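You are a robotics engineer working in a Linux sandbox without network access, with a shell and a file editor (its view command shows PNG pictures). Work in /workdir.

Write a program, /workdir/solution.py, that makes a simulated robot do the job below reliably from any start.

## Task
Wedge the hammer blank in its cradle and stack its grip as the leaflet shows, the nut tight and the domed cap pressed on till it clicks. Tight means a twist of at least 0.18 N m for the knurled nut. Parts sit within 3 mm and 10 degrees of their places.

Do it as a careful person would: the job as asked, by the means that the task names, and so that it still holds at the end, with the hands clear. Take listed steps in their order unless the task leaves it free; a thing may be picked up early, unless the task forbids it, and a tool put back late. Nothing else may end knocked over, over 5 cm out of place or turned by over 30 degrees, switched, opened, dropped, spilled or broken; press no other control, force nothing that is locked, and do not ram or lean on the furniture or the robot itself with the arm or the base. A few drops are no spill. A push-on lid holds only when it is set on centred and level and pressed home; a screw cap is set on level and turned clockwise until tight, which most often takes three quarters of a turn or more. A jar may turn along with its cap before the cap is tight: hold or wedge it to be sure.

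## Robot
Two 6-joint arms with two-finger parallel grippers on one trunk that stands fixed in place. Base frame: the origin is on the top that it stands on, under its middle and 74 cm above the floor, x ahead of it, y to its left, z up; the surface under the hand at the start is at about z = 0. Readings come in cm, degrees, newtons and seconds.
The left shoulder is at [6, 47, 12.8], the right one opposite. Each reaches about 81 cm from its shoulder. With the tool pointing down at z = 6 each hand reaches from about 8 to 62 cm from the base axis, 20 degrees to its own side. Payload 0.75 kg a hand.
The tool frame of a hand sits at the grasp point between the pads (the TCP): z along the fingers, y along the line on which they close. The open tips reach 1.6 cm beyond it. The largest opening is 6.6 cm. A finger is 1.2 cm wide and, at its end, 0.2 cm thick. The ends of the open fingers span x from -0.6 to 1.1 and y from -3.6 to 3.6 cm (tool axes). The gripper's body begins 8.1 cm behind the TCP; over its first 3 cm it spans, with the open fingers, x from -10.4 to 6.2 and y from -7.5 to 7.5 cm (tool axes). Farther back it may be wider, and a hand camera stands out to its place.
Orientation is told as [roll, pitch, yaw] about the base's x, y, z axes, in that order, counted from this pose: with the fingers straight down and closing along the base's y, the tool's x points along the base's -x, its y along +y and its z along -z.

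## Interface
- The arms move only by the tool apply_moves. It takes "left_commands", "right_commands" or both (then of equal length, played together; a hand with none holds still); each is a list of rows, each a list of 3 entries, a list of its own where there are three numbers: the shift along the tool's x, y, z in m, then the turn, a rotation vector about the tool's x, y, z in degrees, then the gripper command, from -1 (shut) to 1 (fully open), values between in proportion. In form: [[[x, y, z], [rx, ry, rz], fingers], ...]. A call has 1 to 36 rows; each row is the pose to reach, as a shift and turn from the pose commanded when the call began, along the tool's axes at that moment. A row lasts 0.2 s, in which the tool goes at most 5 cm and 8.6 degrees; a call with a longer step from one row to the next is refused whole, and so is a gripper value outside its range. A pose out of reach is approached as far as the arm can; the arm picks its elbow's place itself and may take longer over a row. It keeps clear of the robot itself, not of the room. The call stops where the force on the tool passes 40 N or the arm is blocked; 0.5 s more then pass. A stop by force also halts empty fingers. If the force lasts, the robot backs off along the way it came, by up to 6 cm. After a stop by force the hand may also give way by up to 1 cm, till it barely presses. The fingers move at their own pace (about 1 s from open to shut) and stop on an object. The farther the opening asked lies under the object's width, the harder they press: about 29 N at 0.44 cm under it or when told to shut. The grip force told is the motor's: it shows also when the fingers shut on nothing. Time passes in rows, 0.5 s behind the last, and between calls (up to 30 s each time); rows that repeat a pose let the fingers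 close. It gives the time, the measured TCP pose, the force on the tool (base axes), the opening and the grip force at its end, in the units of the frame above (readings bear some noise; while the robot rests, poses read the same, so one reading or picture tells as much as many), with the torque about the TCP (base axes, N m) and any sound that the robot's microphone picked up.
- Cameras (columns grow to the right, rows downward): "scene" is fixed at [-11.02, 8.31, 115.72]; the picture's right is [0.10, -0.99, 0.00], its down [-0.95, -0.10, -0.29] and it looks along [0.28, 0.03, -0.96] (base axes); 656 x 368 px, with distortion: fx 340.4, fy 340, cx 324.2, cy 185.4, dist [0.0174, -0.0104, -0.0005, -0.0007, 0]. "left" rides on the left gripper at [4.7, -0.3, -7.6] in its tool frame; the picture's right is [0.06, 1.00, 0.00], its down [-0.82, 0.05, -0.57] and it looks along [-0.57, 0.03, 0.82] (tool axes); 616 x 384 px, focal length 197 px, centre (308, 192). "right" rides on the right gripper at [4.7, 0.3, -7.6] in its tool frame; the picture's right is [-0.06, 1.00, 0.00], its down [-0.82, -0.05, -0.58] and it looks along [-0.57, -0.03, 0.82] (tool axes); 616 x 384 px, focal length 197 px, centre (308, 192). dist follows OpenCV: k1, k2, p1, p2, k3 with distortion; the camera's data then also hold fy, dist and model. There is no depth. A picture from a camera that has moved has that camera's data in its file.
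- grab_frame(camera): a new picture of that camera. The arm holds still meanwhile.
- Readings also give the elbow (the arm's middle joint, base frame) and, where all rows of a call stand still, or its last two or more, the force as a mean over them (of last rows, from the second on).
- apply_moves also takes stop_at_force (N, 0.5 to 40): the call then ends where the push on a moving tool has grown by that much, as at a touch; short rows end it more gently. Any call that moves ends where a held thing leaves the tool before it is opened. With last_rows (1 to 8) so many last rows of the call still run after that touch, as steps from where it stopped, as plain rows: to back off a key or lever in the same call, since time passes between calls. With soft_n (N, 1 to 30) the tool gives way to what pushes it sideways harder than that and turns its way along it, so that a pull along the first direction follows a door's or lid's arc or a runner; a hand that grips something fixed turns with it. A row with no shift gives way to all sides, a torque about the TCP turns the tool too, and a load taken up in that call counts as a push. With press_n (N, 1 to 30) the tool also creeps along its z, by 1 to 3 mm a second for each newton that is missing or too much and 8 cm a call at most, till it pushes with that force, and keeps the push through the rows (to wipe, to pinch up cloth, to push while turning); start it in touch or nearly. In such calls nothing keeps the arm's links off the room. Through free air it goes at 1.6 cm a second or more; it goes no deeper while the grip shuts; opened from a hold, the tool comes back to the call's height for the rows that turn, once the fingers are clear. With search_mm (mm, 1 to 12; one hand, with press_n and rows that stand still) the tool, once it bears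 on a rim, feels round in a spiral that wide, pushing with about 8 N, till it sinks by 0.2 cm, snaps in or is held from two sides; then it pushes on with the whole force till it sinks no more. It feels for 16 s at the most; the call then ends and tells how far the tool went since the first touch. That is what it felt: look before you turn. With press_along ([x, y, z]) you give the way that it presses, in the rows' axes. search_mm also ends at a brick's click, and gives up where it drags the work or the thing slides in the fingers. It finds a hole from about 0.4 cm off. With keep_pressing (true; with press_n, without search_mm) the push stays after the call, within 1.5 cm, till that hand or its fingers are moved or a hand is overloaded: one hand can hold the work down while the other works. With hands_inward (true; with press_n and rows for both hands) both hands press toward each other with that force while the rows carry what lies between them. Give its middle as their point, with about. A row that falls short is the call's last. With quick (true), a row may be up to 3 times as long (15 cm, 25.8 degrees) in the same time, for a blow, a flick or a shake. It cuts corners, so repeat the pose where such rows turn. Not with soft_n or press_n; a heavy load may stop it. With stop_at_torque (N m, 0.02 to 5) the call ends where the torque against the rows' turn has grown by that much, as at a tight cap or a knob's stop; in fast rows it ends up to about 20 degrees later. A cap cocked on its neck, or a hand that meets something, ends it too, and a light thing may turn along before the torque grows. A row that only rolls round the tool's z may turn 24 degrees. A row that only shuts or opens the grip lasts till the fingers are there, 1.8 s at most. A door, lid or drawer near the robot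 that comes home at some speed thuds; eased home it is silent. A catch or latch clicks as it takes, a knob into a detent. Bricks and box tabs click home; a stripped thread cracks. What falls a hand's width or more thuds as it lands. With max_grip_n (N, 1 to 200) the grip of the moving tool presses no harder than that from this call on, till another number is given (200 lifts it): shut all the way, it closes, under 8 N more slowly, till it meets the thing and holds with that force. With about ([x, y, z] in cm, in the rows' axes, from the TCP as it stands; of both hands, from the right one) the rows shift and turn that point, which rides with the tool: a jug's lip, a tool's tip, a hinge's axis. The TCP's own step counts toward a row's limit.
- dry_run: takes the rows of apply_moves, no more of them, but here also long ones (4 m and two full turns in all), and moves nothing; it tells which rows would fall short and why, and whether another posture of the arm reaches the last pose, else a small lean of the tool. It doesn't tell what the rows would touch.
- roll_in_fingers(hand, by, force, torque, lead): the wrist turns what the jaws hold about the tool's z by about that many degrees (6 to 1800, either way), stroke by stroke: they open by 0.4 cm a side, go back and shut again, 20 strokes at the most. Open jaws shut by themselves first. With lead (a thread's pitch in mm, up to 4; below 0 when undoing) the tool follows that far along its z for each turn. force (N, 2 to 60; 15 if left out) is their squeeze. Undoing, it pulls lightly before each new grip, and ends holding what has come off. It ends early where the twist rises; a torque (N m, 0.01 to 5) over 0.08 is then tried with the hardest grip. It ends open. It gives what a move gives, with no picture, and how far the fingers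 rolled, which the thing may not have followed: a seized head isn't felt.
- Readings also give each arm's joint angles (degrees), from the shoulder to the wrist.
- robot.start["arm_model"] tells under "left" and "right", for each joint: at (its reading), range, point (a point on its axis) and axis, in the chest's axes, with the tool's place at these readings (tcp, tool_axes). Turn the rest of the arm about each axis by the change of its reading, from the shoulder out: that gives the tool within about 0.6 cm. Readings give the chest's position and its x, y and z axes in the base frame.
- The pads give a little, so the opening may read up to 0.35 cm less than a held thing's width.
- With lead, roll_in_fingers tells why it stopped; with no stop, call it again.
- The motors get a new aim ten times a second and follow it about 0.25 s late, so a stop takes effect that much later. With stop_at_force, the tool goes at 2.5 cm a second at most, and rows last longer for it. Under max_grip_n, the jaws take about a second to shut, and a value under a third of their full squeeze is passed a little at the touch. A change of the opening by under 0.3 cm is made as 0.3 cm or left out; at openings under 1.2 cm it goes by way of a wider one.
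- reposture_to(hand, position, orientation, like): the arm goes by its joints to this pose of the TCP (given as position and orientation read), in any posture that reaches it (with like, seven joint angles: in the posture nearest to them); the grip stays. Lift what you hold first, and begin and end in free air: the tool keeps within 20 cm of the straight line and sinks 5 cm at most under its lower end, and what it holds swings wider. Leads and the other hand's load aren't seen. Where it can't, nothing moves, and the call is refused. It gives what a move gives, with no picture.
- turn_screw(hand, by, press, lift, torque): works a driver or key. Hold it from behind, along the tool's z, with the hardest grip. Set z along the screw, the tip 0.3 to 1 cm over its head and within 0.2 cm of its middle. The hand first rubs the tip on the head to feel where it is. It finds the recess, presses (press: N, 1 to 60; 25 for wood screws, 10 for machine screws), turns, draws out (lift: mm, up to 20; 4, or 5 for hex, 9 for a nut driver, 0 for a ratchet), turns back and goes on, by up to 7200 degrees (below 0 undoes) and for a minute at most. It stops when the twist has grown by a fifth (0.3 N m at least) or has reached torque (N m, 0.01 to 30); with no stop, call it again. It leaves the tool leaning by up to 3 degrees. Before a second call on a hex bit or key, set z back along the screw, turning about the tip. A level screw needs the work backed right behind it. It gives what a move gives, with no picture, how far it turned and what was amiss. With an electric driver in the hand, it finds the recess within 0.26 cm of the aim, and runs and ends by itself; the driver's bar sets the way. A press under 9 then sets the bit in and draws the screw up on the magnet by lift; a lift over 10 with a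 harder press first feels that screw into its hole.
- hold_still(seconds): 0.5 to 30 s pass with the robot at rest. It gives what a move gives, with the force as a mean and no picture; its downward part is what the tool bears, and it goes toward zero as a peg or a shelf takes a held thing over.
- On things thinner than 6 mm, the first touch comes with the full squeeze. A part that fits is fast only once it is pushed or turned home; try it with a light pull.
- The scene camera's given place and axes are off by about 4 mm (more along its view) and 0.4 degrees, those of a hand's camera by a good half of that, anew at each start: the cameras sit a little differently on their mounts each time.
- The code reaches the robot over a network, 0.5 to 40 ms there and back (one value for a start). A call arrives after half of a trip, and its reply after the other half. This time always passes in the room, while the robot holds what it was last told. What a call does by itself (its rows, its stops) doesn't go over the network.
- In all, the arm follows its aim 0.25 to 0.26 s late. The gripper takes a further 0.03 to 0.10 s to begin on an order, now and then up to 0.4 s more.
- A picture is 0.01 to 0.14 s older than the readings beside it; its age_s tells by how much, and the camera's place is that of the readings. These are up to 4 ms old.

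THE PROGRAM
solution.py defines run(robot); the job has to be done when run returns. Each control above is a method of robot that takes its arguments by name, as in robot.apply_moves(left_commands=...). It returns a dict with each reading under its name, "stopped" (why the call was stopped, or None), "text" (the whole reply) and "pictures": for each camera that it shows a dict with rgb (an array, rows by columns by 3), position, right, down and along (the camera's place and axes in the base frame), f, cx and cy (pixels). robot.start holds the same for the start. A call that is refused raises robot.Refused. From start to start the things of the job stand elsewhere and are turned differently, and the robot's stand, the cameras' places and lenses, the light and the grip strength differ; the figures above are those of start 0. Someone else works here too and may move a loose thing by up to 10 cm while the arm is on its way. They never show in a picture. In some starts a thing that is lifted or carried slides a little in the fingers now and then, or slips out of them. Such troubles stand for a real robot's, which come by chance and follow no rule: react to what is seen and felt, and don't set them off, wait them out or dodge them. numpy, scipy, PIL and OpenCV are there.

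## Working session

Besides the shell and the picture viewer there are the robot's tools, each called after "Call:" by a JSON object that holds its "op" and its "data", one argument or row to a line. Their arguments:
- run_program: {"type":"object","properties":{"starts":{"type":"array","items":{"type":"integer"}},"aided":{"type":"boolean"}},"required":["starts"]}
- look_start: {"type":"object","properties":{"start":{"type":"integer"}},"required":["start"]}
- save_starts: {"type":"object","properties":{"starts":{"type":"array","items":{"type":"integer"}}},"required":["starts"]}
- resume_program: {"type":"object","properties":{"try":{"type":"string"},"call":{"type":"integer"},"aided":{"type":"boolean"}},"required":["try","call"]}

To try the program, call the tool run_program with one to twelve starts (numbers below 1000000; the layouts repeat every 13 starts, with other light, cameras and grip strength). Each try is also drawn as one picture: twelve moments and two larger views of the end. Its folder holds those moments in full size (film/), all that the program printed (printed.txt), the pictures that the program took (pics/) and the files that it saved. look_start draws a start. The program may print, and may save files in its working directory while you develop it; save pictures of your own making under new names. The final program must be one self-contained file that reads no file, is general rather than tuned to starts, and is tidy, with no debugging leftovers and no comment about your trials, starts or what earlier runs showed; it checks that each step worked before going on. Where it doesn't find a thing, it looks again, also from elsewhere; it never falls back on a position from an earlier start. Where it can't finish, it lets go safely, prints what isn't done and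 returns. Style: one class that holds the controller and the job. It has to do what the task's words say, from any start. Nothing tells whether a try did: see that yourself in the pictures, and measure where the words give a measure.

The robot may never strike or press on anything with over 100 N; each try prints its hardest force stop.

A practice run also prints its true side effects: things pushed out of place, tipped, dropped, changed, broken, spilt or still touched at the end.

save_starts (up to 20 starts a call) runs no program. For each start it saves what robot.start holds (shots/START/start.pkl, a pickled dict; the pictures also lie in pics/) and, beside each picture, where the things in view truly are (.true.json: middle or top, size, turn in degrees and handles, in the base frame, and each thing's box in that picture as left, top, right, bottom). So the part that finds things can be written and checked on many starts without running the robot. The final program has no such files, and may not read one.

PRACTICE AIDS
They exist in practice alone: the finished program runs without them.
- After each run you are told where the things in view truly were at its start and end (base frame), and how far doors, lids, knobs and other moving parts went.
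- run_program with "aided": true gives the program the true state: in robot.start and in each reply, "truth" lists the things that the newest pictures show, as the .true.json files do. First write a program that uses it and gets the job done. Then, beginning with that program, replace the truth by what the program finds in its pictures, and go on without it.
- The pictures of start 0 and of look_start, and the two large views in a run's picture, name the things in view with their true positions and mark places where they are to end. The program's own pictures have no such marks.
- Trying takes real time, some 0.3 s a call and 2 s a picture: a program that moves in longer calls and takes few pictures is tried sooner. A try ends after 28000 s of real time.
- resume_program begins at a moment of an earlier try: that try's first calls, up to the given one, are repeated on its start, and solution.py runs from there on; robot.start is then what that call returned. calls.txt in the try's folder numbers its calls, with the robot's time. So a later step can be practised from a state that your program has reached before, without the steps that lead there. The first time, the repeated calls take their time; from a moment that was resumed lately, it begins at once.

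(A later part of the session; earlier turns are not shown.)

View /workdir/tmp/a.png

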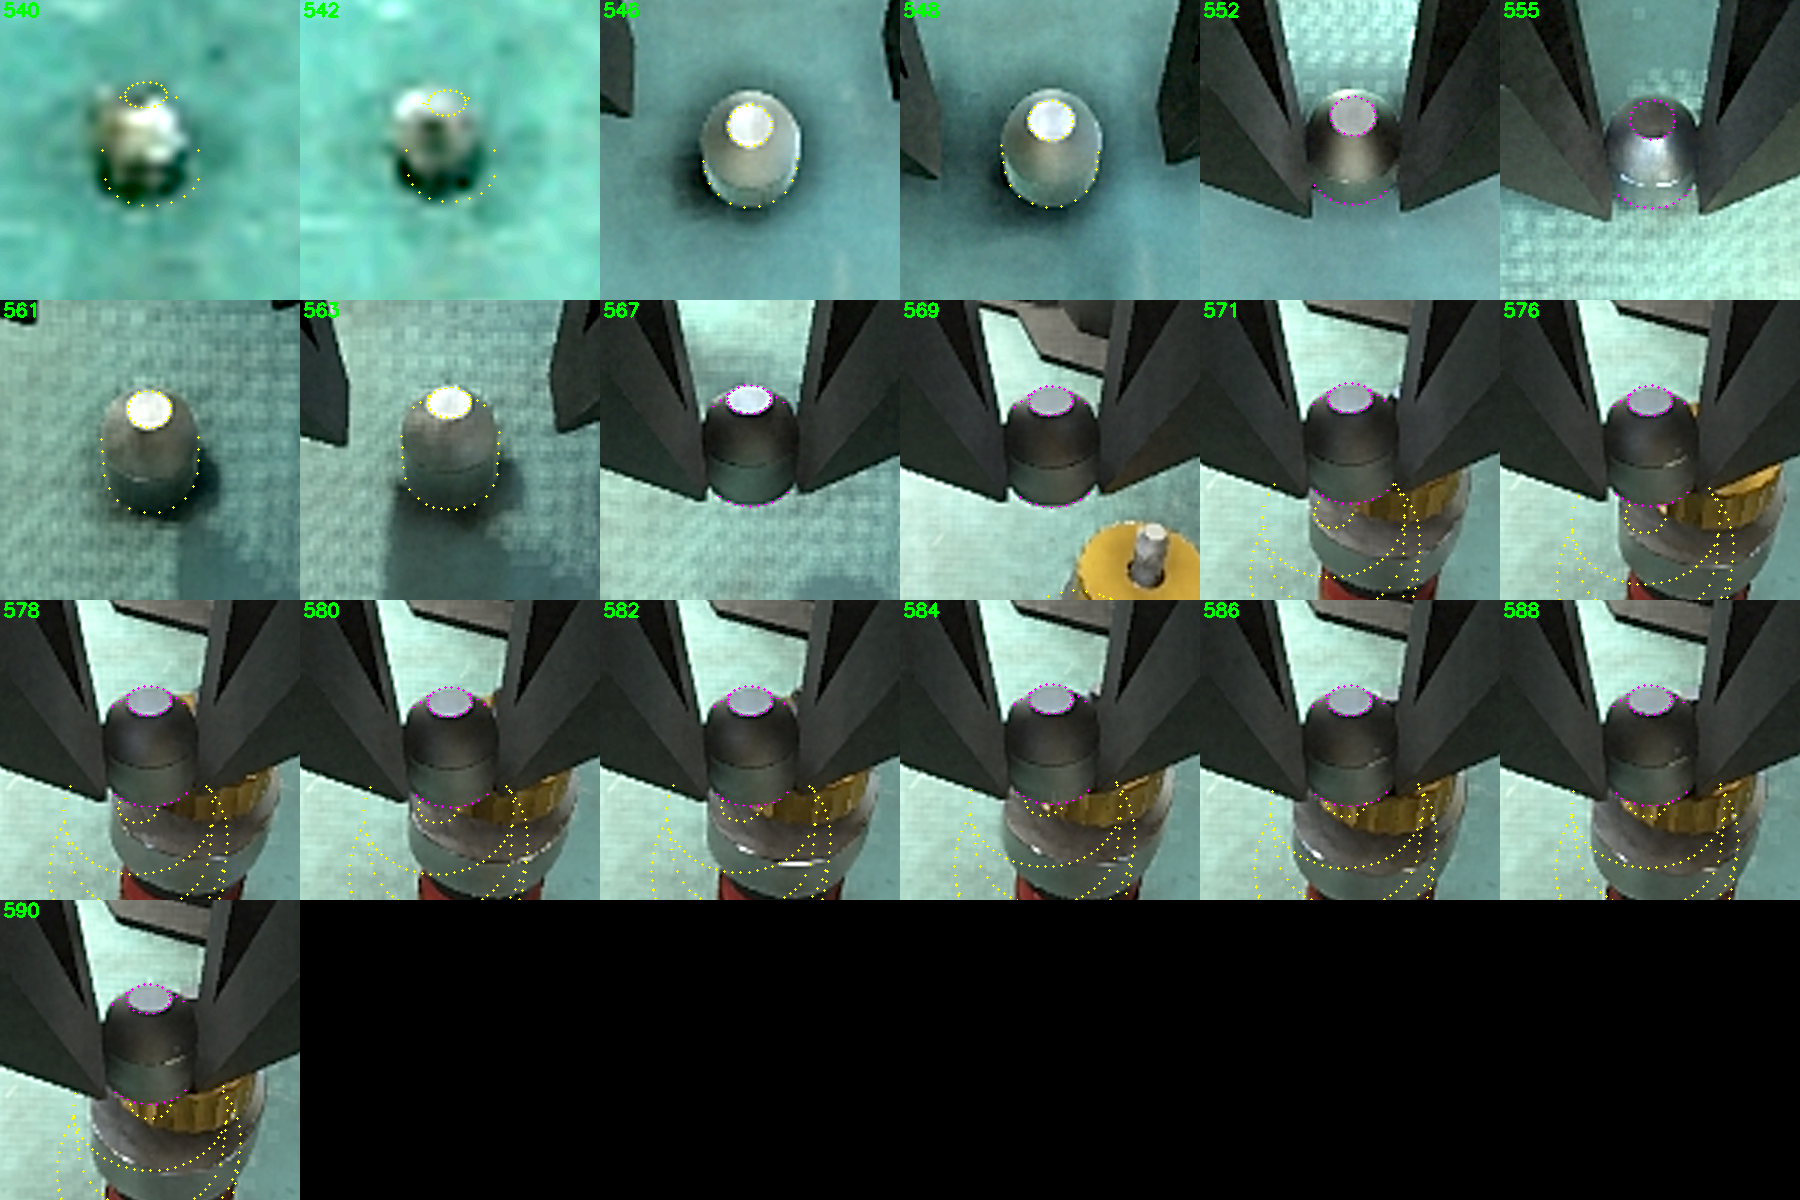

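```bash
cd /workdir && wc -l dev/src/*.py && cat dev/src/a_geometry.py dev/src/b_pictures.py
```

```text
  322 dev/src/a_geometry.py
   84 dev/src/b_pictures.py
  237 dev/src/c_filter.py
   54 dev/src/d_finding.py
  200 dev/src/e_motion.py
   90 dev/src/f_plan.py
   58 dev/src/g_handle.py
  178 dev/src/h_job.py
 1223 total
"""Wedge the hammer blank in its cradle, stack its grip, tighten the nut and press the cap on.

Lengths are in cm and angles in radians unless said otherwise; poses are 4 x 4 matrices.
Every picture refines one Kalman filter that holds the errors of both arms and the poses of the things.
"""
from itertools import product
from types import SimpleNamespace

import cv2
import numpy as np
from scipy.optimize import linear_sum_assignment
from scipy.sparse.csgraph import dijkstra
from scipy.spatial.transform import Rotation

DEG = np.pi / 180
HANDS = ("left", "right")
SIDE = {"left": 1, "right": -1}


# ---------------------------------------------------------------- poses

def pose(place=(0, 0, 0), turn=None, yaw=0.0):
    T = np.eye(4)
    T[:3, :3] = about_z(yaw) if turn is None else turn
    T[:3, 3] = place
    return T


def about_z(angle):
    c, s, o = np.cos(angle), np.sin(angle), np.zeros(np.shape(angle))
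    return np.stack([c, -s, o, s, c, o, o, o, o + 1], -1).reshape(o.shape + (3, 3))


def about_y(angle):
    c, s, o = np.cos(angle), np.sin(angle), np.zeros(np.shape(angle))
    return np.stack([c, o, s, o, o + 1, o, -s, o, c], -1).reshape(o.shape + (3, 3))


def inverse(T):
    return pose(-T[:3, :3].T @ T[:3, 3], T[:3, :3].T)


def apply(T, points):
    """Points carried by a pose, or by each of a stack of poses."""
    return np.asarray(points) @ np.swapaxes(T[..., :3, :3], -1, -2) + (T[:3, 3] if T.ndim == 2 else T[:, None, :3, 3])


def nudge(x):
    """The pose of a shift and a rotation vector."""
    return pose(x[:3], cv2.Rodrigues(np.array(x[3:], float))[0])


def offset(A, B):
    """The shift and rotation vector that lead from pose A to pose B, in the axes of A."""
    T = inverse(A) @ B
    return np.r_[T[:3, 3], Rotation.from_matrix(T[:3, :3]).as_rotvec()]


def shifted(T, shift):
    return pose(T[:3, 3] + shift, T[:3, :3])


def raised(T, height):
    return shifted(T, (0, 0, height))


def between(A, B, share):
    step = offset(A, B)
    return A @ nudge(step * share)


def heading(T):
    return np.arctan2(T[1, 0], T[0, 0])


def aim(place, yaw, tilt=0.0):
    """A tool pose: fingers down and tilted toward yaw, the camera behind them (degrees)."""
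    return pose(place, about_z(yaw * DEG) @ about_y(np.pi - tilt * DEG))


# ---------------------------------------------------------------- arms

SHOULDER = {hand: np.array([6, 47 * SIDE[hand], 12.8]) for hand in HANDS}
UPPER_ARM, ELBOW_CRANK, FOREARM, WRIST_TO_TCP = 30.0, 5.95, 30.0, 20.0
LOWEST, HIGHEST = np.array([[-150, -70, 24, -160, 12, -168], [150, 66, 159, 160, 120, 168]]) * DEG
SAG = np.array([0, -0.63, -0.55, 0, 0, 0]) * DEG                    # how far a joint's aim leads it at rest,
PLAY = np.array([0.32, 0.37, 0.55, 0.19, 0.18, 0.41]) * DEG         # and how much farther before it moves


def forward(hand, joints):
    """Tool pose and the corners of the arm (crank, elbow, wrist) for one posture or a stack of them."""
    q = np.moveaxis(np.asarray(joints), -1, 0)
    R = about_z(q[0]) @ about_y(q[1])
    crank = SHOULDER[hand] + UPPER_ARM * R[..., 2]
    elbow = crank + ELBOW_CRANK * R[..., 0]
    R = R @ about_y(q[2])
    wrist = elbow + FOREARM * R[..., 2]
    R = R @ about_z(q[3]) @ about_y(q[4]) @ about_z(q[5])
    T = np.zeros(R.shape[:-2] + (4, 4))
    T[..., :3, :3], T[..., :3, 3], T[..., 3, 3] = R, wrist + WRIST_TO_TCP * R[..., 2], 1
    return T, (crank, elbow, wrist)


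def backward(hand, T):
    """The elbow-up posture that reaches a tool pose; a pose out of reach gives a straight elbow."""
    x, y, z = T[:3, 3] - WRIST_TO_TCP * T[:3, 2] - SHOULDER[hand]
    upper, crank = np.hypot(UPPER_ARM, ELBOW_CRANK), np.arctan2(ELBOW_CRANK, UPPER_ARM)
    bend = np.arccos(np.clip((x * x + y * y + z * z - upper ** 2 - FOREARM ** 2) / (2 * upper * FOREARM), -1, 1))
    waist = np.arctan2(y, x)
    shoulder = np.arctan2(np.hypot(x, y), z) - np.arctan2(FOREARM * np.sin(bend), upper + FOREARM * np.cos(bend)) - crank
    M = (about_z(waist) @ about_y(shoulder + bend + crank)).T @ T[:3, :3]
    return np.array([waist, shoulder, bend + crank, np.arctan2(M[1, 2], M[0, 2]),
                     np.arccos(np.clip(M[2, 2], -1, 1)), np.arctan2(M[2, 1], -M[2, 0])])


# ---------------------------------------------------------------- shapes

def box(x0, x1, y0, y1, z):
    return np.array([[x1, y0, z], [x1, y1, z], [x0, y1, z], [x0, y0, z]], float)


def rectangle(length, width, z):
    return box(-length / 2, length / 2, -width / 2, width / 2, z)


def bevelled(length, width, bevel, z):
    a, b = length / 2, width / 2
    half = np.array([[a, bevel - b], [a, b - bevel], [a - bevel, b], [bevel - a, b]])
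    return np.c_[np.r_[half, -half], np.full(8, z)]


def oval(length, width, z, corners=32):
    t = np.arange(corners) * 2 * np.pi / corners
    return np.c_[length / 2 * np.cos(t), width / 2 * np.sin(t), np.full(corners, z)]


def solid(low, high, smooth=False, hide=""):
    """The convex body between two outlines.

    An edge is its two ends, the normals of its two faces, and whether it shows only as a silhouette;
    hide names the edges that never show: those of the low or the high outline, or the side ones.
    """
    low2, high2 = np.roll(low, -1, 0), np.roll(high, -1, 0)
    end = np.cross(low[1] - low[0], low[2] - low[1])
    normals = np.r_[np.cross(low2 + high2 - low - high, high + high2 - low - low2), [end, end]]
    on_face, corners = np.r_[low, low[:1], high[:1]], np.r_[low, high]
    normals *= (np.sign(((on_face - corners.mean(0)) * normals).sum(1)) / np.linalg.norm(normals, axis=1))[:, None]
    sides, zero = normals[:-2], np.zeros((len(low), 1))
    edges = {"low": np.c_[low, low2, sides, zero + normals[-2], zero],
             "high": np.c_[high, high2, sides, zero + normals[-1], zero],
             "side": np.c_[low, high, sides, np.roll(sides, 1, 0), zero + smooth]}
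    return SimpleNamespace(normals=normals, depths=(normals * on_face).sum(1), corners=corners,
                           frame=np.concatenate(list(edges.values())),
                           edges=[rows for name, rows in edges.items() if name not in hide])


def along_edges(edges, counts):
    """Evenly spread points on edges, and the direction of the edge at each."""
    index = np.repeat(np.arange(len(edges)), counts)
    share = (np.arange(len(index)) - np.repeat(np.cumsum(counts) - counts, counts) + 0.5) / counts[index]
    step = edges[index, 3:6] - edges[index, :3]
    return edges[index, :3] + step * share[:, None], step


def shape(*solids, lines=(), spacing=0.6):
    """A thing made of convex bodies, with lines on its level faces and a cloud of points for clearance checks."""
    edges = [rows for part in solids for rows in part.edges]
    edges += [np.c_[line[:-1], line[1:], np.tile([0, 0, 1, 0, 0, 1, 0], (len(line) - 1, 1))] for line in lines]
    frame = np.concatenate([part.frame for part in solids])
    counts = np.floor(np.linalg.norm(frame[:, 3:6] - frame[:, :3], axis=1) / spacing).astype(int)
    corners = np.concatenate([part.corners for part in solids])
    cloud = np.r_[corners, along_edges(frame, counts)[0]]
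    cloud = cloud[np.sort(np.unique(np.round(cloud / spacing * 1.3), axis=0, return_index=True)[1])]
    middle = (corners.min(0) + corners.max(0)) / 2
    return SimpleNamespace(solids=solids, edges=np.concatenate(edges), corners=corners, cloud=cloud, middle=middle,
                           size=np.ptp(corners, axis=0), radius=np.linalg.norm(corners - middle, axis=1).max())


def loop(outline):
    return np.r_[outline, outline[:1]]


def ring(length, width, height, hole=None):
    hole = rectangle(1.2, 0.7, height) if hole is None else hole
    return shape(solid(oval(length, width, 0), oval(length, width, height), True), lines=[loop(hole)])


def head_section(x, side):
    return bevelled(side, side, 0.4, x)[:, ::-1] + (0, 0, 1.3)


def card(width):
    """A standing card, with its origin in the middle of its front foot and x toward its back."""
    return shape(solid(box(0, 19.3, -width / 2, width / 2, 0), box(9.5, 9.8, -width / 2, width / 2, 26.5)), spacing=1.2)


def cradle():
    """The bolted block, with its origin under the pocket and y toward the wedge's notch."""
    top = RIM_Z
    pocket = [(4.33, -1.38), (4.33, 1.38), (1.88, 1.38), (1.88, 2.95), (-1.88, 2.95), (-1.88, 1.38), (-4.33, 1.38), (-4.33, -1.38)]
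    tab = np.array([[6.18, -1.22, 0.1], [8.43, -1.22, 0.1], [8.43, 1.22, 0.1], [6.18, 1.22, 0.1]])
    return shape(solid(box(-6.18, 6.18, -2.97, 4.58, 0), box(-6.18, 6.18, -2.97, 4.58, top)),
                 lines=[loop(np.c_[pocket, np.full(8, top)]), tab, tab * [-1, 1, 1]])


def blank():
    return shape(solid(head_section(-4, 2.6), head_section(4, 2.6), hide="low high"),
                 *(solid(head_section(4 * end, 2.6), head_section(4.25 * end, 2.2), hide="low") for end in (-1, 1)),
                 solid(rectangle(2.15, 1.38, 2.6), rectangle(1.68, 1.25, 4.05), hide="high"),
                 solid(rectangle(1.68, 1.25, 4.05), rectangle(2.0, 1.25, SHOULDER_Z), hide="low"),
                 solid(bevelled(1.1, 0.6, 0.1, SHOULDER_Z), bevelled(1.1, 0.6, 0.1, TANG_Z), True, hide="high"),
                 solid(bevelled(1.1, 0.6, 0.1, TANG_Z), bevelled(0.6, 0.6, 0.15, TANG_Z + 0.5), True, hide="low high"),
                 solid(oval(0.6, 0.6, TANG_Z + 0.5, 12), oval(0.6, 0.6, STUD_Z - 0.2, 12), True, hide="low high"),
                 solid(oval(0.6, 0.6, STUD_Z - 0.2, 12), oval(0.4, 0.4, STUD_Z, 12), True, hide="low"))


FLOOR_Z, RIM_Z, NOTCH_Y = 0.8, 2.77, 2.12            # in the cradle: the pocket's floor and rim, the middle of the wedge
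SHOULDER_Z, TANG_Z, STUD_Z = 5.5, 15.8, 18.85        # on the blank: the grip's seat, the flat tang's end, the stud's tip
SHAPES = {
    "cradle": cradle(),
    "blank": blank(),
    "leaflet": card(42),
    "chart": card(20),
    "wedge": shape(solid(rectangle(3.6, 1.4, 0.3), rectangle(3.6, 1.6, 4.6), hide="low"),
                   solid(rectangle(3.36, 1.14, 0), rectangle(3.6, 1.4, 0.3), hide="high side")),
    "guard": ring(4.0, 3.0, 0.8),
    "horn": ring(3.2, 2.6, 1.0),
    "fiber": ring(3.2, 2.6, 0.8),
    "leather": ring(3.45, 2.73, 1.1),
    "bone": ring(3.6, 2.95, 1.2),
    "pommel": ring(4.0, 3.2, 1.0),
    "nut": ring(2.64, 2.64, 1.2, oval(0.72, 0.72, 1.2, 16)),
    "cap": shape(solid(oval(1.6, 1.6, 0, 20), oval(1.6, 1.6, 1.0, 20), True, hide="high"),
                 solid(oval(1.6, 1.6, 1.0, 20), oval(0.68, 0.68, 1.6, 20), True, hide="low")),
}
GRIP = ("guard", "horn", "fiber", "leather", "leather", "bone", "leather", "leather", "fiber", "horn", "pommel")
SMALL_PARTS = ("wedge", *GRIP, "nut", "cap")
KINDS = tuple(dict.fromkeys(SMALL_PARTS))
ROUND = ("nut", "cap")
CARDS = ("leaflet", "chart")

OPEN = 6.6


def fingers(opening):
    """The two fingers in the tool frame."""
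    def section(side, x0, x1, y0, y1, z):
        return box(x0, x1, *sorted(side * (opening / 2 + np.array([y0, y1]))), z)
    parts = []
    for side in (-1, 1):
        parts += [solid(section(side, -0.6, 0.6, 0, 0.25, 1.6), section(side, -2.2, 2.3, 0.2, 2.4, -5.6)),
                  solid(section(side, 1.0, 2.5, 0.35, 2.2, -4.2), section(side, -2.2, 3.1, 0.35, 2.5, -5.1)),
                  solid(section(side, -2.2, 3.1, 0.35, 2.5, -5.1), section(side, -2.2, 3.1, 0.35, 2.5, -8.1))]
    return parts


def block(x0, x1, half, z0, z1):
    return solid(box(x0, x1, -half, half, z0), box(x0, x1, -half, half, z1))


# The gripper behind its fingers: the rail, the housing, the camera and the motor.
BODY = shape(block(-2.5, 3.1, 7.5, -8.1, -11), block(-10.4, 0, 2.3, -8.5, -12.5), block(0, 6.2, 1.5, -7.4, -10.5),
             block(-3.5, 3.5, 3.5, -10.5, -17), spacing=1.3)
FINGER = shape(*fingers(0)[3:], spacing=0.7)


def depth_in(parts, points):
    """How far points lie outside the nearest of some convex bodies; below zero inside."""
    return np.min([(points @ part.normals.T - part.depths).max(-1) for part in parts], axis=0)


def hidden(parts, eye, points, grow=-0.03):
    """Whether convex bodies stand between an eye and each of the points."""
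    out = np.zeros(len(points), bool)
    for part in parts:
        near = points @ part.normals.T - part.depths - grow
        far = eye @ part.normals.T - part.depths - grow
        cross = near / np.where(near == far, 1e-9, near - far)
        enters = np.where((near > 0) & (far <= 0), cross, 0).max(1)
        leaves = np.where((near <= 0) & (far > 0), cross, 1).min(1)
        out |= (enters < leaves) & ~((near > 0) & (far > 0)).any(1)
    return out


# ---------------------------------------------------------------- grasps

DROP_Z = STUD_Z - 7.8                   # as low as the gripper's body lets it bring a ring; it slides the rest
THREAD, PITCH = 0.6, 0.1                # how far the nut runs on its thread, and how far in a turn
STROKE = 155                            # how far the wrist rolls to either side, in degrees
RELEASE = 0.7                           # how much wider than a thing the fingers open to let it go


def same_poses(kind, T):
    """The poses that cannot be told from this one."""
    return [T @ pose(yaw=yaw * DEG) for yaw in range(0, 360, 15 if kind in ROUND else 180)]


def grasps(kind, T, loose=False):
    """Ways to hold a thing, as tool poses in its frame; loose ones will do only to set it down elsewhere."""
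    size, ways = SHAPES[kind].size, []

    def add(x, z, yaw, tilt, width, strain, rise):
        ways.append(SimpleNamespace(pose=aim((x, 0, z), yaw, tilt) @ pose((0, 0, -1.1)), width=width,
                                    opening=width + 1.6, strain=strain, rise=rise))

    if kind == "blank":
        for tilt in (-15, 0, 15, 30):
            add(0, 13.8, 0, tilt, 0.58, abs(tilt) / 40, 6.5)
    elif kind == "wedge":
        for tilt in (-55, -50, -45, -40, -30, -15, 0, 15, 30, 40, 45, 50, 55, 60):
            add(0, 3.7, 90, tilt, 3.6, abs(tilt) / 150, 4)
            for x in (0, 1.2, 1.5):
                add(-x * np.sign(tilt), 3.7, 0, tilt, 1.56, abs(tilt) / 150 + x / 10, 4)
    else:
        tilts = (-35, -25, -12, 0, 12, 25, 35) if loose else {"nut": (0,), "cap": (0, 10, 20)}.get(kind, (-20, -10, 0, 10, 20, 30))
        for tilt, yaw in product(tilts, (0, -25, 25, -60, 60, 90) if loose and kind not in ROUND else (0,)):
            z = 0.15 + 0.5 * np.cos(tilt * DEG) + 0.6 * abs(np.sin(tilt * DEG))
            width = np.hypot(size[0] * np.sin(yaw * DEG), size[1] * np.cos(yaw * DEG))
            add(0, z, yaw, tilt, width, abs(tilt - (0 if kind in ROUND else 12)) / 50 + abs(yaw) / 150, 3.5)
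    return ways


# ---------------------------------------------------------------- pictures

CELL, MAP_CORNER, MAP_SHAPE = 0.15, np.array([-12.0, -60.0]), (400, 800)     # the bench seen from above: rows x, columns y
MAP_X, MAP_Y = np.indices(MAP_SHAPE, np.float32) * CELL + MAP_CORNER.astype(np.float32)[:, None, None]


def project(lens, points):
    return points[..., :2] / np.maximum(points[..., 2:], 0.3) * lens[0] + lens[1:]


def pixels(image, where):
    """The image's values at an array of (column, row) places."""
    where = where.astype(np.float32)
    return cv2.remap(image, where[..., 0], where[..., 1], cv2.INTER_LINEAR, borderMode=cv2.BORDER_REPLICATE)


def outline_points(model, seen, lens, step=3.0):
    """Points on the edges of a model that a camera sees, every few pixels, and the edges' directions."""
    eye, edges = inverse(seen)[:3, 3], model.edges
    first, second = (((eye - edges[:, :3]) * edges[:, k:k + 3]).sum(1) for k in (6, 9))
    shows = np.where(edges[:, 12] > 0, first * second < 0, (first > 0) | (second > 0))
    length = np.linalg.norm(project(lens, apply(seen, edges[:, :3])) - project(lens, apply(seen, edges[:, 3:6])), axis=1)
    points, directions = along_edges(edges, np.where(shows, np.clip(np.round(length / step), 1, 60), 0).astype(int))
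    free = ~hidden(model.solids, eye, points) & (apply(seen, points)[:, 2] > 2)
    return points[free], directions[free]


def edge_lines(seen, lens, points, directions):
    """Where edge points lie in the picture, their normals, and how a nudge of the model moves them along these."""
    inside = apply(seen, points)
    where = project(lens, inside)
    tangent = project(lens, inside + 1e-3 * directions @ seen[:3, :3].T) - where
    normal = tangent[:, ::-1] * [1, -1] / (np.linalg.norm(tangent, axis=1, keepdims=True) + 1e-12)
    slope = np.c_[normal, -(normal * inside[:, :2]).sum(1) / inside[:, 2]] * lens[0] / inside[:, 2:] @ seen[:3, :3]
    return where, normal, np.c_[slope, np.cross(points, slope)]


def edge_profiles(view, where, normal, reach):
    """Edge strength along each normal at half-pixel steps; 1 stands for a plain edge."""
    steps = np.arange(-reach - 1, reach + 1.01, 0.5)
    line = where[:, None] + normal[:, None] * steps[:, None]
    tangent = (normal[:, ::-1] * [1, -1])[:, None]
    colour = sum(pixels(view.smooth, line + k * tangent) for k in (-1.2, 0, 1.2)) / 3
    level = np.linalg.norm(colour[:, 1:-1], axis=2).mean(1, keepdims=True)
    return steps[1:-1], np.linalg.norm(colour[:, 2:] - colour[:, :-2], axis=2) / (2.5 + 0.02 * level)


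def nearest_edges(view, where, normal, reach):
    """The distance to the likeliest edge along each normal, and its strength."""
    steps, strength = edge_profiles(view, where, normal, reach)
    peak = (strength[:, 1:-1] >= strength[:, :-2]) & (strength[:, 1:-1] > strength[:, 2:])
    merit = np.sqrt(strength[:, 1:-1]) * peak * np.exp(-0.5 * (steps[1:-1] / (0.8 * reach)) ** 2)
    k, i = merit.argmax(1) + 1, np.arange(len(where))
    a, b, c = strength[i, k - 1], strength[i, k], strength[i, k + 1]
    found = merit.max(1) > 0
    return found * (steps[k] + 0.25 * (a - c) / np.minimum(a - 2 * b + c, -1e-6)), found * b


def tones(rgb):
    """Red against cyan, green against blue and lightness, on log scales: shadows change only the last."""
    image = cv2.GaussianBlur(rgb.astype(np.float32), (0, 0), 0.8)
    r, g, b = np.moveaxis(np.log(np.maximum(image - 0.8 * np.percentile(image[::4, ::4], 1) + 5, 4)), 2, 0)
    return np.dstack([r - (g + b) / 2, g - b, (r + g + b) / 3]).astype(np.float32)


def best_rectangle(inside, outside, length, width, allowed, yaws):
    """The level pose at which a rectangle best covers one map, with a rim around it on another, and its merit."""
    shrink, rim = 2, 1.2
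    inside, outside, allowed = (cv2.resize(m.astype(np.float32), None, fx=1 / shrink, fy=1 / shrink,
                                           interpolation=cv2.INTER_AREA) for m in (inside, outside, allowed))
    half = int(np.hypot(length / 2 + rim, width / 2 + rim) / CELL / shrink) + 1
    x, y = np.mgrid[-half:half + 1, -half:half + 1] * CELL * shrink
    best = (-np.inf, None)
    for yaw in yaws:
        out = np.maximum(abs(x * np.cos(yaw) + y * np.sin(yaw)) - length / 2, abs(y * np.cos(yaw) - x * np.sin(yaw)) - width / 2)
        merit = sum(cv2.filter2D(image, -1, (kernel / kernel.sum()).astype(np.float32), borderType=cv2.BORDER_CONSTANT)
                    for image, kernel in ((inside, (out < 0) & (out > -2.5)), (outside, (out > 0.2) & (out < rim)))) / 2
        merit[allowed < 0.5] = -1
        cell = np.unravel_index(merit.argmax(), merit.shape)
        if merit[cell] > best[0]:
            best = (float(merit[cell]), pose((*(MAP_CORNER + (np.array(cell) * shrink + (shrink - 1) / 2) * CELL), 0), yaw=yaw))
    return best
```

```bash
cd /workdir && cat dev/src/c_filter.py dev/src/d_finding.py
```

```text
# ---------------------------------------------------------------- the job

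# Expected errors of an arm's readings: joint zeros, the place of its base, the mount of its camera.
ARM_DOUBT = np.r_[np.array([0.5, 0.5, 0.6, 2.5, 2.5, 2.5]) * DEG, 0.5, 0.5, 0.3, np.full(3, 0.3 * DEG),
                  np.full(3, 0.15), np.full(3, 0.25 * DEG)]
ARM_DRIFT = np.r_[np.array([0.02, 0.02, 0.03, 0.05, 0.05, 0.05]) * DEG, np.full(3, 0.015), np.zeros(9)]


def doubt(x, y, z, roll, pitch, yaw):
    """Standard deviations of a pose, from cm and degrees."""
    return np.array([x, y, z, roll * DEG, pitch * DEG, yaw * DEG])


def lying(shift, yaw):
    """The doubt of a thing that rests on the bench."""
    return doubt(shift, shift, 0.005, 0.05, 0.05, yaw)


HOME = {hand: aim((27, 37 * SIDE[hand], 29), -15 * SIDE[hand]) for hand in HANDS}


class Setback(Exception):
    """A step did not work out."""


def eased(rows):
    """Shares of a way, row by row, that start and end gently and gain at most 1 / rows in a row."""
    count = int(np.ceil(rows + min(rows, 2))) or 1
    steps = np.minimum(np.minimum(np.arange(count), np.arange(count)[::-1]) + 1, 3)
    return np.cumsum(steps) / steps.sum()


def shortest_way(nodes, passable):
    """Indices of the shortest chain from node 0 to node 1; only the links of promising chains are tested."""
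    lengths = np.linalg.norm(nodes[:, None] - nodes, axis=2) + 8
    tested = {}
    while len(tested) < 150:
        before = dijkstra(lengths, indices=0, return_predecessors=True)[1]
        if before[1] < 0:
            break
        way = [1]
        while way[0] != 0:
            way.insert(0, before[way[0]])
        for link in zip(way, way[1:]):
            if link not in tested:
                tested[link] = passable(*link)
            if not tested[link]:
                lengths[link] = np.inf
                break
        else:
            return way
    return None


class HammerJob:
    def __init__(self, robot):
        self.robot = robot
        self.reply = robot.start
        self.random = np.random.default_rng(0)
        self.errors = {hand: np.zeros(18) for hand in HANDS}
        self.covariance = np.diag(np.tile(ARM_DOUBT ** 2, 2))
        self.mount = {hand: inverse(self.read_pose(hand)) @ self.told_camera(robot.start["pictures"][hand]) for hand in HANDS}
        self.last_look = {hand: self.joints(hand) for hand in HANDS}
        self.things = []
        self.setup_motion()

    # ------------------------------------------------------------ where the hands truly are

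    def read_pose(self, hand):
        turn = Rotation.from_euler("xyz", self.reply[hand + "_orientation"], degrees=True).as_matrix()
        return pose(self.reply[hand + "_position"], turn @ about_y(np.pi))

    @staticmethod
    def told_camera(picture):
        axes = np.c_[picture["right"], picture["down"], picture["along"]]
        return pose(picture["position"], Rotation.from_matrix(axes).as_matrix())

    def joints(self, hand):
        return backward(hand, self.read_pose(hand))

    def opening(self, hand):
        return self.reply[hand + "_grip_width"]

    @staticmethod
    def base_error(hand, errors):
        return pose(SHOULDER[hand]) @ nudge(errors[6:12]) @ pose(-SHOULDER[hand])

    def tool(self, hand, joints=None, errors=None):
        """The true tool pose at these joint readings."""
        joints = self.joints(hand) if joints is None else joints
        errors = self.errors[hand] if errors is None else errors
        return self.base_error(hand, errors) @ forward(hand, joints + errors[:6])[0]

    def posture(self, hand, T):
        """The joint readings at which the tool truly has this pose."""
        return backward(hand, inverse(self.base_error(hand, self.errors[hand])) @ T) - self.errors[hand][:6]

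    def camera_on_tool(self, hand, errors=None):
        return self.mount[hand] @ nudge((self.errors[hand] if errors is None else errors)[12:])

    def camera(self, view, errors=None):
        return self.tool(view.hand, view.joints, errors) @ self.camera_on_tool(view.hand, errors)

    # ------------------------------------------------------------ where the things are

    def add_thing(self, kind, T, spread):
        thing = SimpleNamespace(kind=kind, pose=T, holder=None, built=False, slot=len(self.covariance),
                                votes=np.zeros(len(KINDS)), sightings=0)
        self.covariance = np.pad(self.covariance, (0, 6))
        self.things.append(thing)
        self.put(thing, T, spread)
        return thing

    def put(self, thing, T, spread, holder=None):
        """Start afresh with a thing's pose: in the base frame, or in the tool frame of the hand that holds it."""
        thing.pose, thing.holder = T, holder
        own = slice(thing.slot, thing.slot + 6)
        self.covariance[own], self.covariance[:, own] = 0, 0
        self.loosen(thing, spread)

    def loosen(self, thing, spread):
        own = np.arange(thing.slot, thing.slot + 6)
        self.covariance[own, own] += spread ** 2

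    def where(self, thing):
        return thing.pose if thing.holder is None else self.tool(thing.holder) @ thing.pose

    def the(self, kind):
        return next((thing for thing in self.things if thing.kind == kind), None)

    def seen_pose(self, view, thing, errors=None):
        """A thing's pose in the frame of a view's camera."""
        if thing.holder == view.hand:
            return inverse(self.camera_on_tool(view.hand, errors)) @ thing.pose
        return inverse(self.camera(view, errors)) @ self.where(thing)

    def look(self, hand):
        picture = self.robot.grab_frame(camera=hand)["pictures"][hand]
        joints = backward(hand, self.told_camera(picture) @ inverse(self.mount[hand]))
        own = np.arange(18) + 18 * HANDS.index(hand)
        self.covariance[own, own] += ARM_DRIFT ** 2 * min(1, abs(joints - self.last_look[hand]).max() / (30 * DEG))
        self.last_look[hand] = joints
        rgb = np.ascontiguousarray(picture["rgb"])
        return SimpleNamespace(hand=hand, joints=joints, rgb=rgb, smooth=cv2.GaussianBlur(rgb.astype(np.float32), (0, 0), 0.6),
                               lens=np.array([picture["f"], picture["cx"] - 0.5, picture["cy"] - 0.5]),
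                               fingers=fingers(self.opening(hand)), bench=None)

    def visible_edges(self, view, thing, seen):
        """Edge points of a thing that neither the fingers nor other things hide."""
        points, directions = outline_points(SHAPES[thing.kind], seen, view.lens)
        inside = apply(seen, points)
        where = project(view.lens, inside)
        on_tool = self.camera_on_tool(view.hand)
        free = (where > 4).all(1) & (where < np.array(view.rgb.shape[1::-1]) - 5).all(1)
        free &= ~hidden(view.fingers, on_tool[:3, 3], apply(on_tool, inside), 0.1)
        to_camera = inverse(self.camera(view))
        for other in self.things:
            if other is not thing and free.any():
                to_other = inverse(to_camera @ self.where(other))
                free[free] = ~hidden(SHAPES[other.kind].solids, to_other[:3, 3], apply(to_other, inside[free]))
        return points[free], directions[free]

    def rough_fit(self, view, points, directions, seen, spread):
        """Of many nudges drawn from the spread, the one that lays the most edge points on edges."""
        where, normal, slopes = edge_lines(seen, view.lens, points, directions)
        reach = int(np.clip(3 * np.sqrt(((slopes @ spread) * slopes).sum(1).max()), 3, 30))
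        steps, strength = edge_profiles(view, where, normal, reach)
        merit = np.tanh(strength / 2.5)
        root, best, index = np.linalg.cholesky(spread), np.zeros(6), np.arange(len(points))
        for scale in (1.3, 0.6, 0.3, 0.15):
            draws = best + np.r_[np.zeros((1, 6)), scale * self.random.standard_normal((500, 6))]
            column = np.clip(np.round((draws @ root.T @ slopes.T - steps[0]) * 2).astype(int), 0, len(steps) - 1)
            best = draws[(merit[index, column].mean(1) - 0.004 * (draws ** 2).sum(1)).argmax()]
        return root @ best

    def fit(self, view, thing, expected, spread):
        """Lay a thing's edges on the picture's, starting from a pose and its covariance."""
        seen, weight = expected, np.linalg.inv(spread)
        for stage, reach in enumerate((0, 4, 3, 2, 2)):
            if stage in (0, 1, 3):
                points, directions = self.visible_edges(view, thing, seen)
                if len(points) < 12:
                    return None
            if stage == 0:
                seen = seen @ nudge(self.rough_fit(view, points, directions, seen, spread))
                continue
            where, normal, slopes = edge_lines(seen, view.lens, points, directions)
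            gap, strength = nearest_edges(view, where, normal, reach)
            trust = np.clip(strength - 0.4, 0, 1)
            trust *= min(1, 40 / (trust.sum() + 1e-9)) / 0.45 ** 2
            moved, step = offset(expected, seen), np.zeros(6)
            for _ in range(4):
                w = trust / (1 + ((gap - slopes @ step) / (0.25 * reach)) ** 2)
                sharpness = weight + slopes.T @ (slopes * w[:, None])
                step = np.linalg.solve(sharpness, slopes.T @ (w * gap) - weight @ moved)
            seen = seen @ nudge(step)
        moved = offset(expected, seen)
        match = np.clip(strength - 0.4, 0, 1) * np.exp(-0.5 * ((gap - slopes @ step) / 0.7) ** 2)
        return SimpleNamespace(seen=seen, moved=moved, spread=np.linalg.inv(sharpness), match=match.mean(),
                               count=len(points), surprise=moved @ weight @ moved)

    def expectation(self, view, thing):
        """A thing's pose in the camera, its slope with respect to the filter's state, and its covariance."""
        expected, errors = self.seen_pose(view, thing), self.errors[view.hand]
        slope = np.zeros((6, len(self.covariance)))
        slope[:, thing.slot:thing.slot + 6] = np.eye(6)
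        for k, step in enumerate(np.eye(18) * 1e-4):
            slope[:, 18 * HANDS.index(view.hand) + k] = offset(expected, self.seen_pose(view, thing, errors + step)) / 1e-4
        ray = SHAPES[thing.kind].middle - inverse(expected)[:3, 3]
        spread = slope @ self.covariance @ slope.T + np.diag(doubt(0.01, 0.01, 0.01, 0.1, 0.1, 0.1) ** 2)
        spread[:3, :3] += 0.001 ** 2 * (ray @ ray) * np.eye(3) + (0.03 / SHAPES[thing.kind].size.max()) ** 2 * np.outer(ray, ray)
        return expected, slope, spread

    def observe(self, view, thing, least=0.4):
        """Correct the filter by a thing's edges; False where the picture does not show it as expected."""
        if apply(self.seen_pose(view, thing), SHAPES[thing.kind].middle)[2] < 3:
            return False
        expected, slope, spread = self.expectation(view, thing)
        found = self.fit(view, thing, expected, spread)
        self.note_fit(view, thing, found)
        if found is None or found.match < least or found.surprise > 30:
            return False
        gain = self.covariance @ slope.T @ np.linalg.inv(spread)
        self.correct(gain @ found.moved)
        self.covariance -= gain @ (spread - found.spread) @ gain.T
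        self.covariance = (self.covariance + self.covariance.T) / 2
        return True

    def correct(self, change):
        for k, hand in enumerate(HANDS):
            self.errors[hand] = self.errors[hand] + change[18 * k:18 * k + 18]
        for other in self.things:
            other.pose = other.pose @ nudge(change[other.slot:other.slot + 6])

    def note_fit(self, view, thing, found):
        pass

    # ------------------------------------------------------------ finding things

    def bench_map(self, view):
        """The view laid out on the bench: its tones against the bare bench near by, and where it shows the bench at all."""
        camera, on_tool = self.camera(view), self.camera_on_tool(view.hand)
        inside = apply(inverse(camera).astype(np.float32), np.dstack([MAP_X, MAP_Y, np.zeros_like(MAP_X)]))
        where = project(view.lens.astype(np.float32), inside)
        open_view = np.zeros(view.rgb.shape[:2], np.uint8)
        open_view[2:-2, 2:-2] = 1
        for part in view.fingers:
            outline = cv2.convexHull(project(view.lens, apply(inverse(on_tool), part.corners)).astype(np.int32))
            cv2.fillConvexPoly(open_view, outline, 0)
        reach = np.linalg.norm(inside, axis=2)
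        shown = (pixels(cv2.erode(open_view, np.ones((7, 7))), where) > 0) & (inside[..., 2] > 2) & (reach < 2.2 * camera[2, 3])
        tone = pixels(tones(view.rgb), where)
        middle = shown & (MAP_X > -5) & (MAP_X < 32) & (abs(MAP_Y) < 45)
        if middle.sum() < 500:
            return SimpleNamespace(tone=tone * 0, shown=shown & False, reach=reach, eye=camera[:3, 3])
        usual = np.percentile(tone[middle][:, 0], 35)
        bare = (shown & (abs(tone[..., 0] - usual) < 0.12)).astype(np.float32)
        small = cv2.resize(np.dstack([tone * bare[..., None], bare]), None, fx=0.25, fy=0.25, interpolation=cv2.INTER_AREA)
        small = cv2.GaussianBlur(small, (0, 0), 3.5) + 1e-3 * small.mean((0, 1)) / small[..., 3].mean()
        tone -= cv2.resize(small[..., :3] / small[..., 3:], MAP_SHAPE[::-1])
        return SimpleNamespace(tone=tone, shown=shown, reach=reach, eye=camera[:3, 3])

    def find_cradle(self, view):
        """Find the cradle in a view of an arm that is not calibrated yet."""
        bench = self.bench_map(view)
        wood = np.clip((bench.tone[..., 0] - 0.15) / 0.15, 0, 1) * bench.shown
        bare = (bench.tone[..., 0] < 0.12) * bench.shown
        merit, T = best_rectangle(wood, bare, 13.5, 8.2, (MAP_X < 32) & (abs(MAP_Y) < 25), np.arange(0, 180, 6) * DEG)
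        if merit < 0.6:
            return False
        T[:2, 3] += (bench.eye[:2] - T[:2, 3]) * 1.4 / bench.eye[2]
        probe = SimpleNamespace(kind="cradle")
        known, self.things = self.things, []
        spread = np.diag(doubt(0.5, 0.5, 0.8, 3, 3, 3) ** 2)
        fits = [self.fit(view, probe, inverse(self.camera(view)) @ T @ pose(yaw=yaw) @ pose((0, -0.8, 0)), spread)
                for yaw in (0, np.pi) * 4]
        self.things = known
        found = max((f for f in fits if f), key=lambda f: f.match, default=None)
        if found is None or found.match < 0.5:
            return False
        cradle = self.the("cradle")
        if cradle is None:
            T = self.camera(view) @ found.seen
            cradle = self.add_thing("cradle", pose((*T[:2, 3], 0), yaw=heading(T)), lying(4, 8))
        for _ in range(3):
            expected, slope, spread = self.expectation(view, cradle)
            self.correct(self.covariance @ slope.T @ np.linalg.solve(spread + found.spread, offset(expected, found.seen)))
        gain = self.covariance @ slope.T @ np.linalg.inv(spread + 4 * found.spread)
        self.covariance -= gain @ slope @ self.covariance
        return True
```

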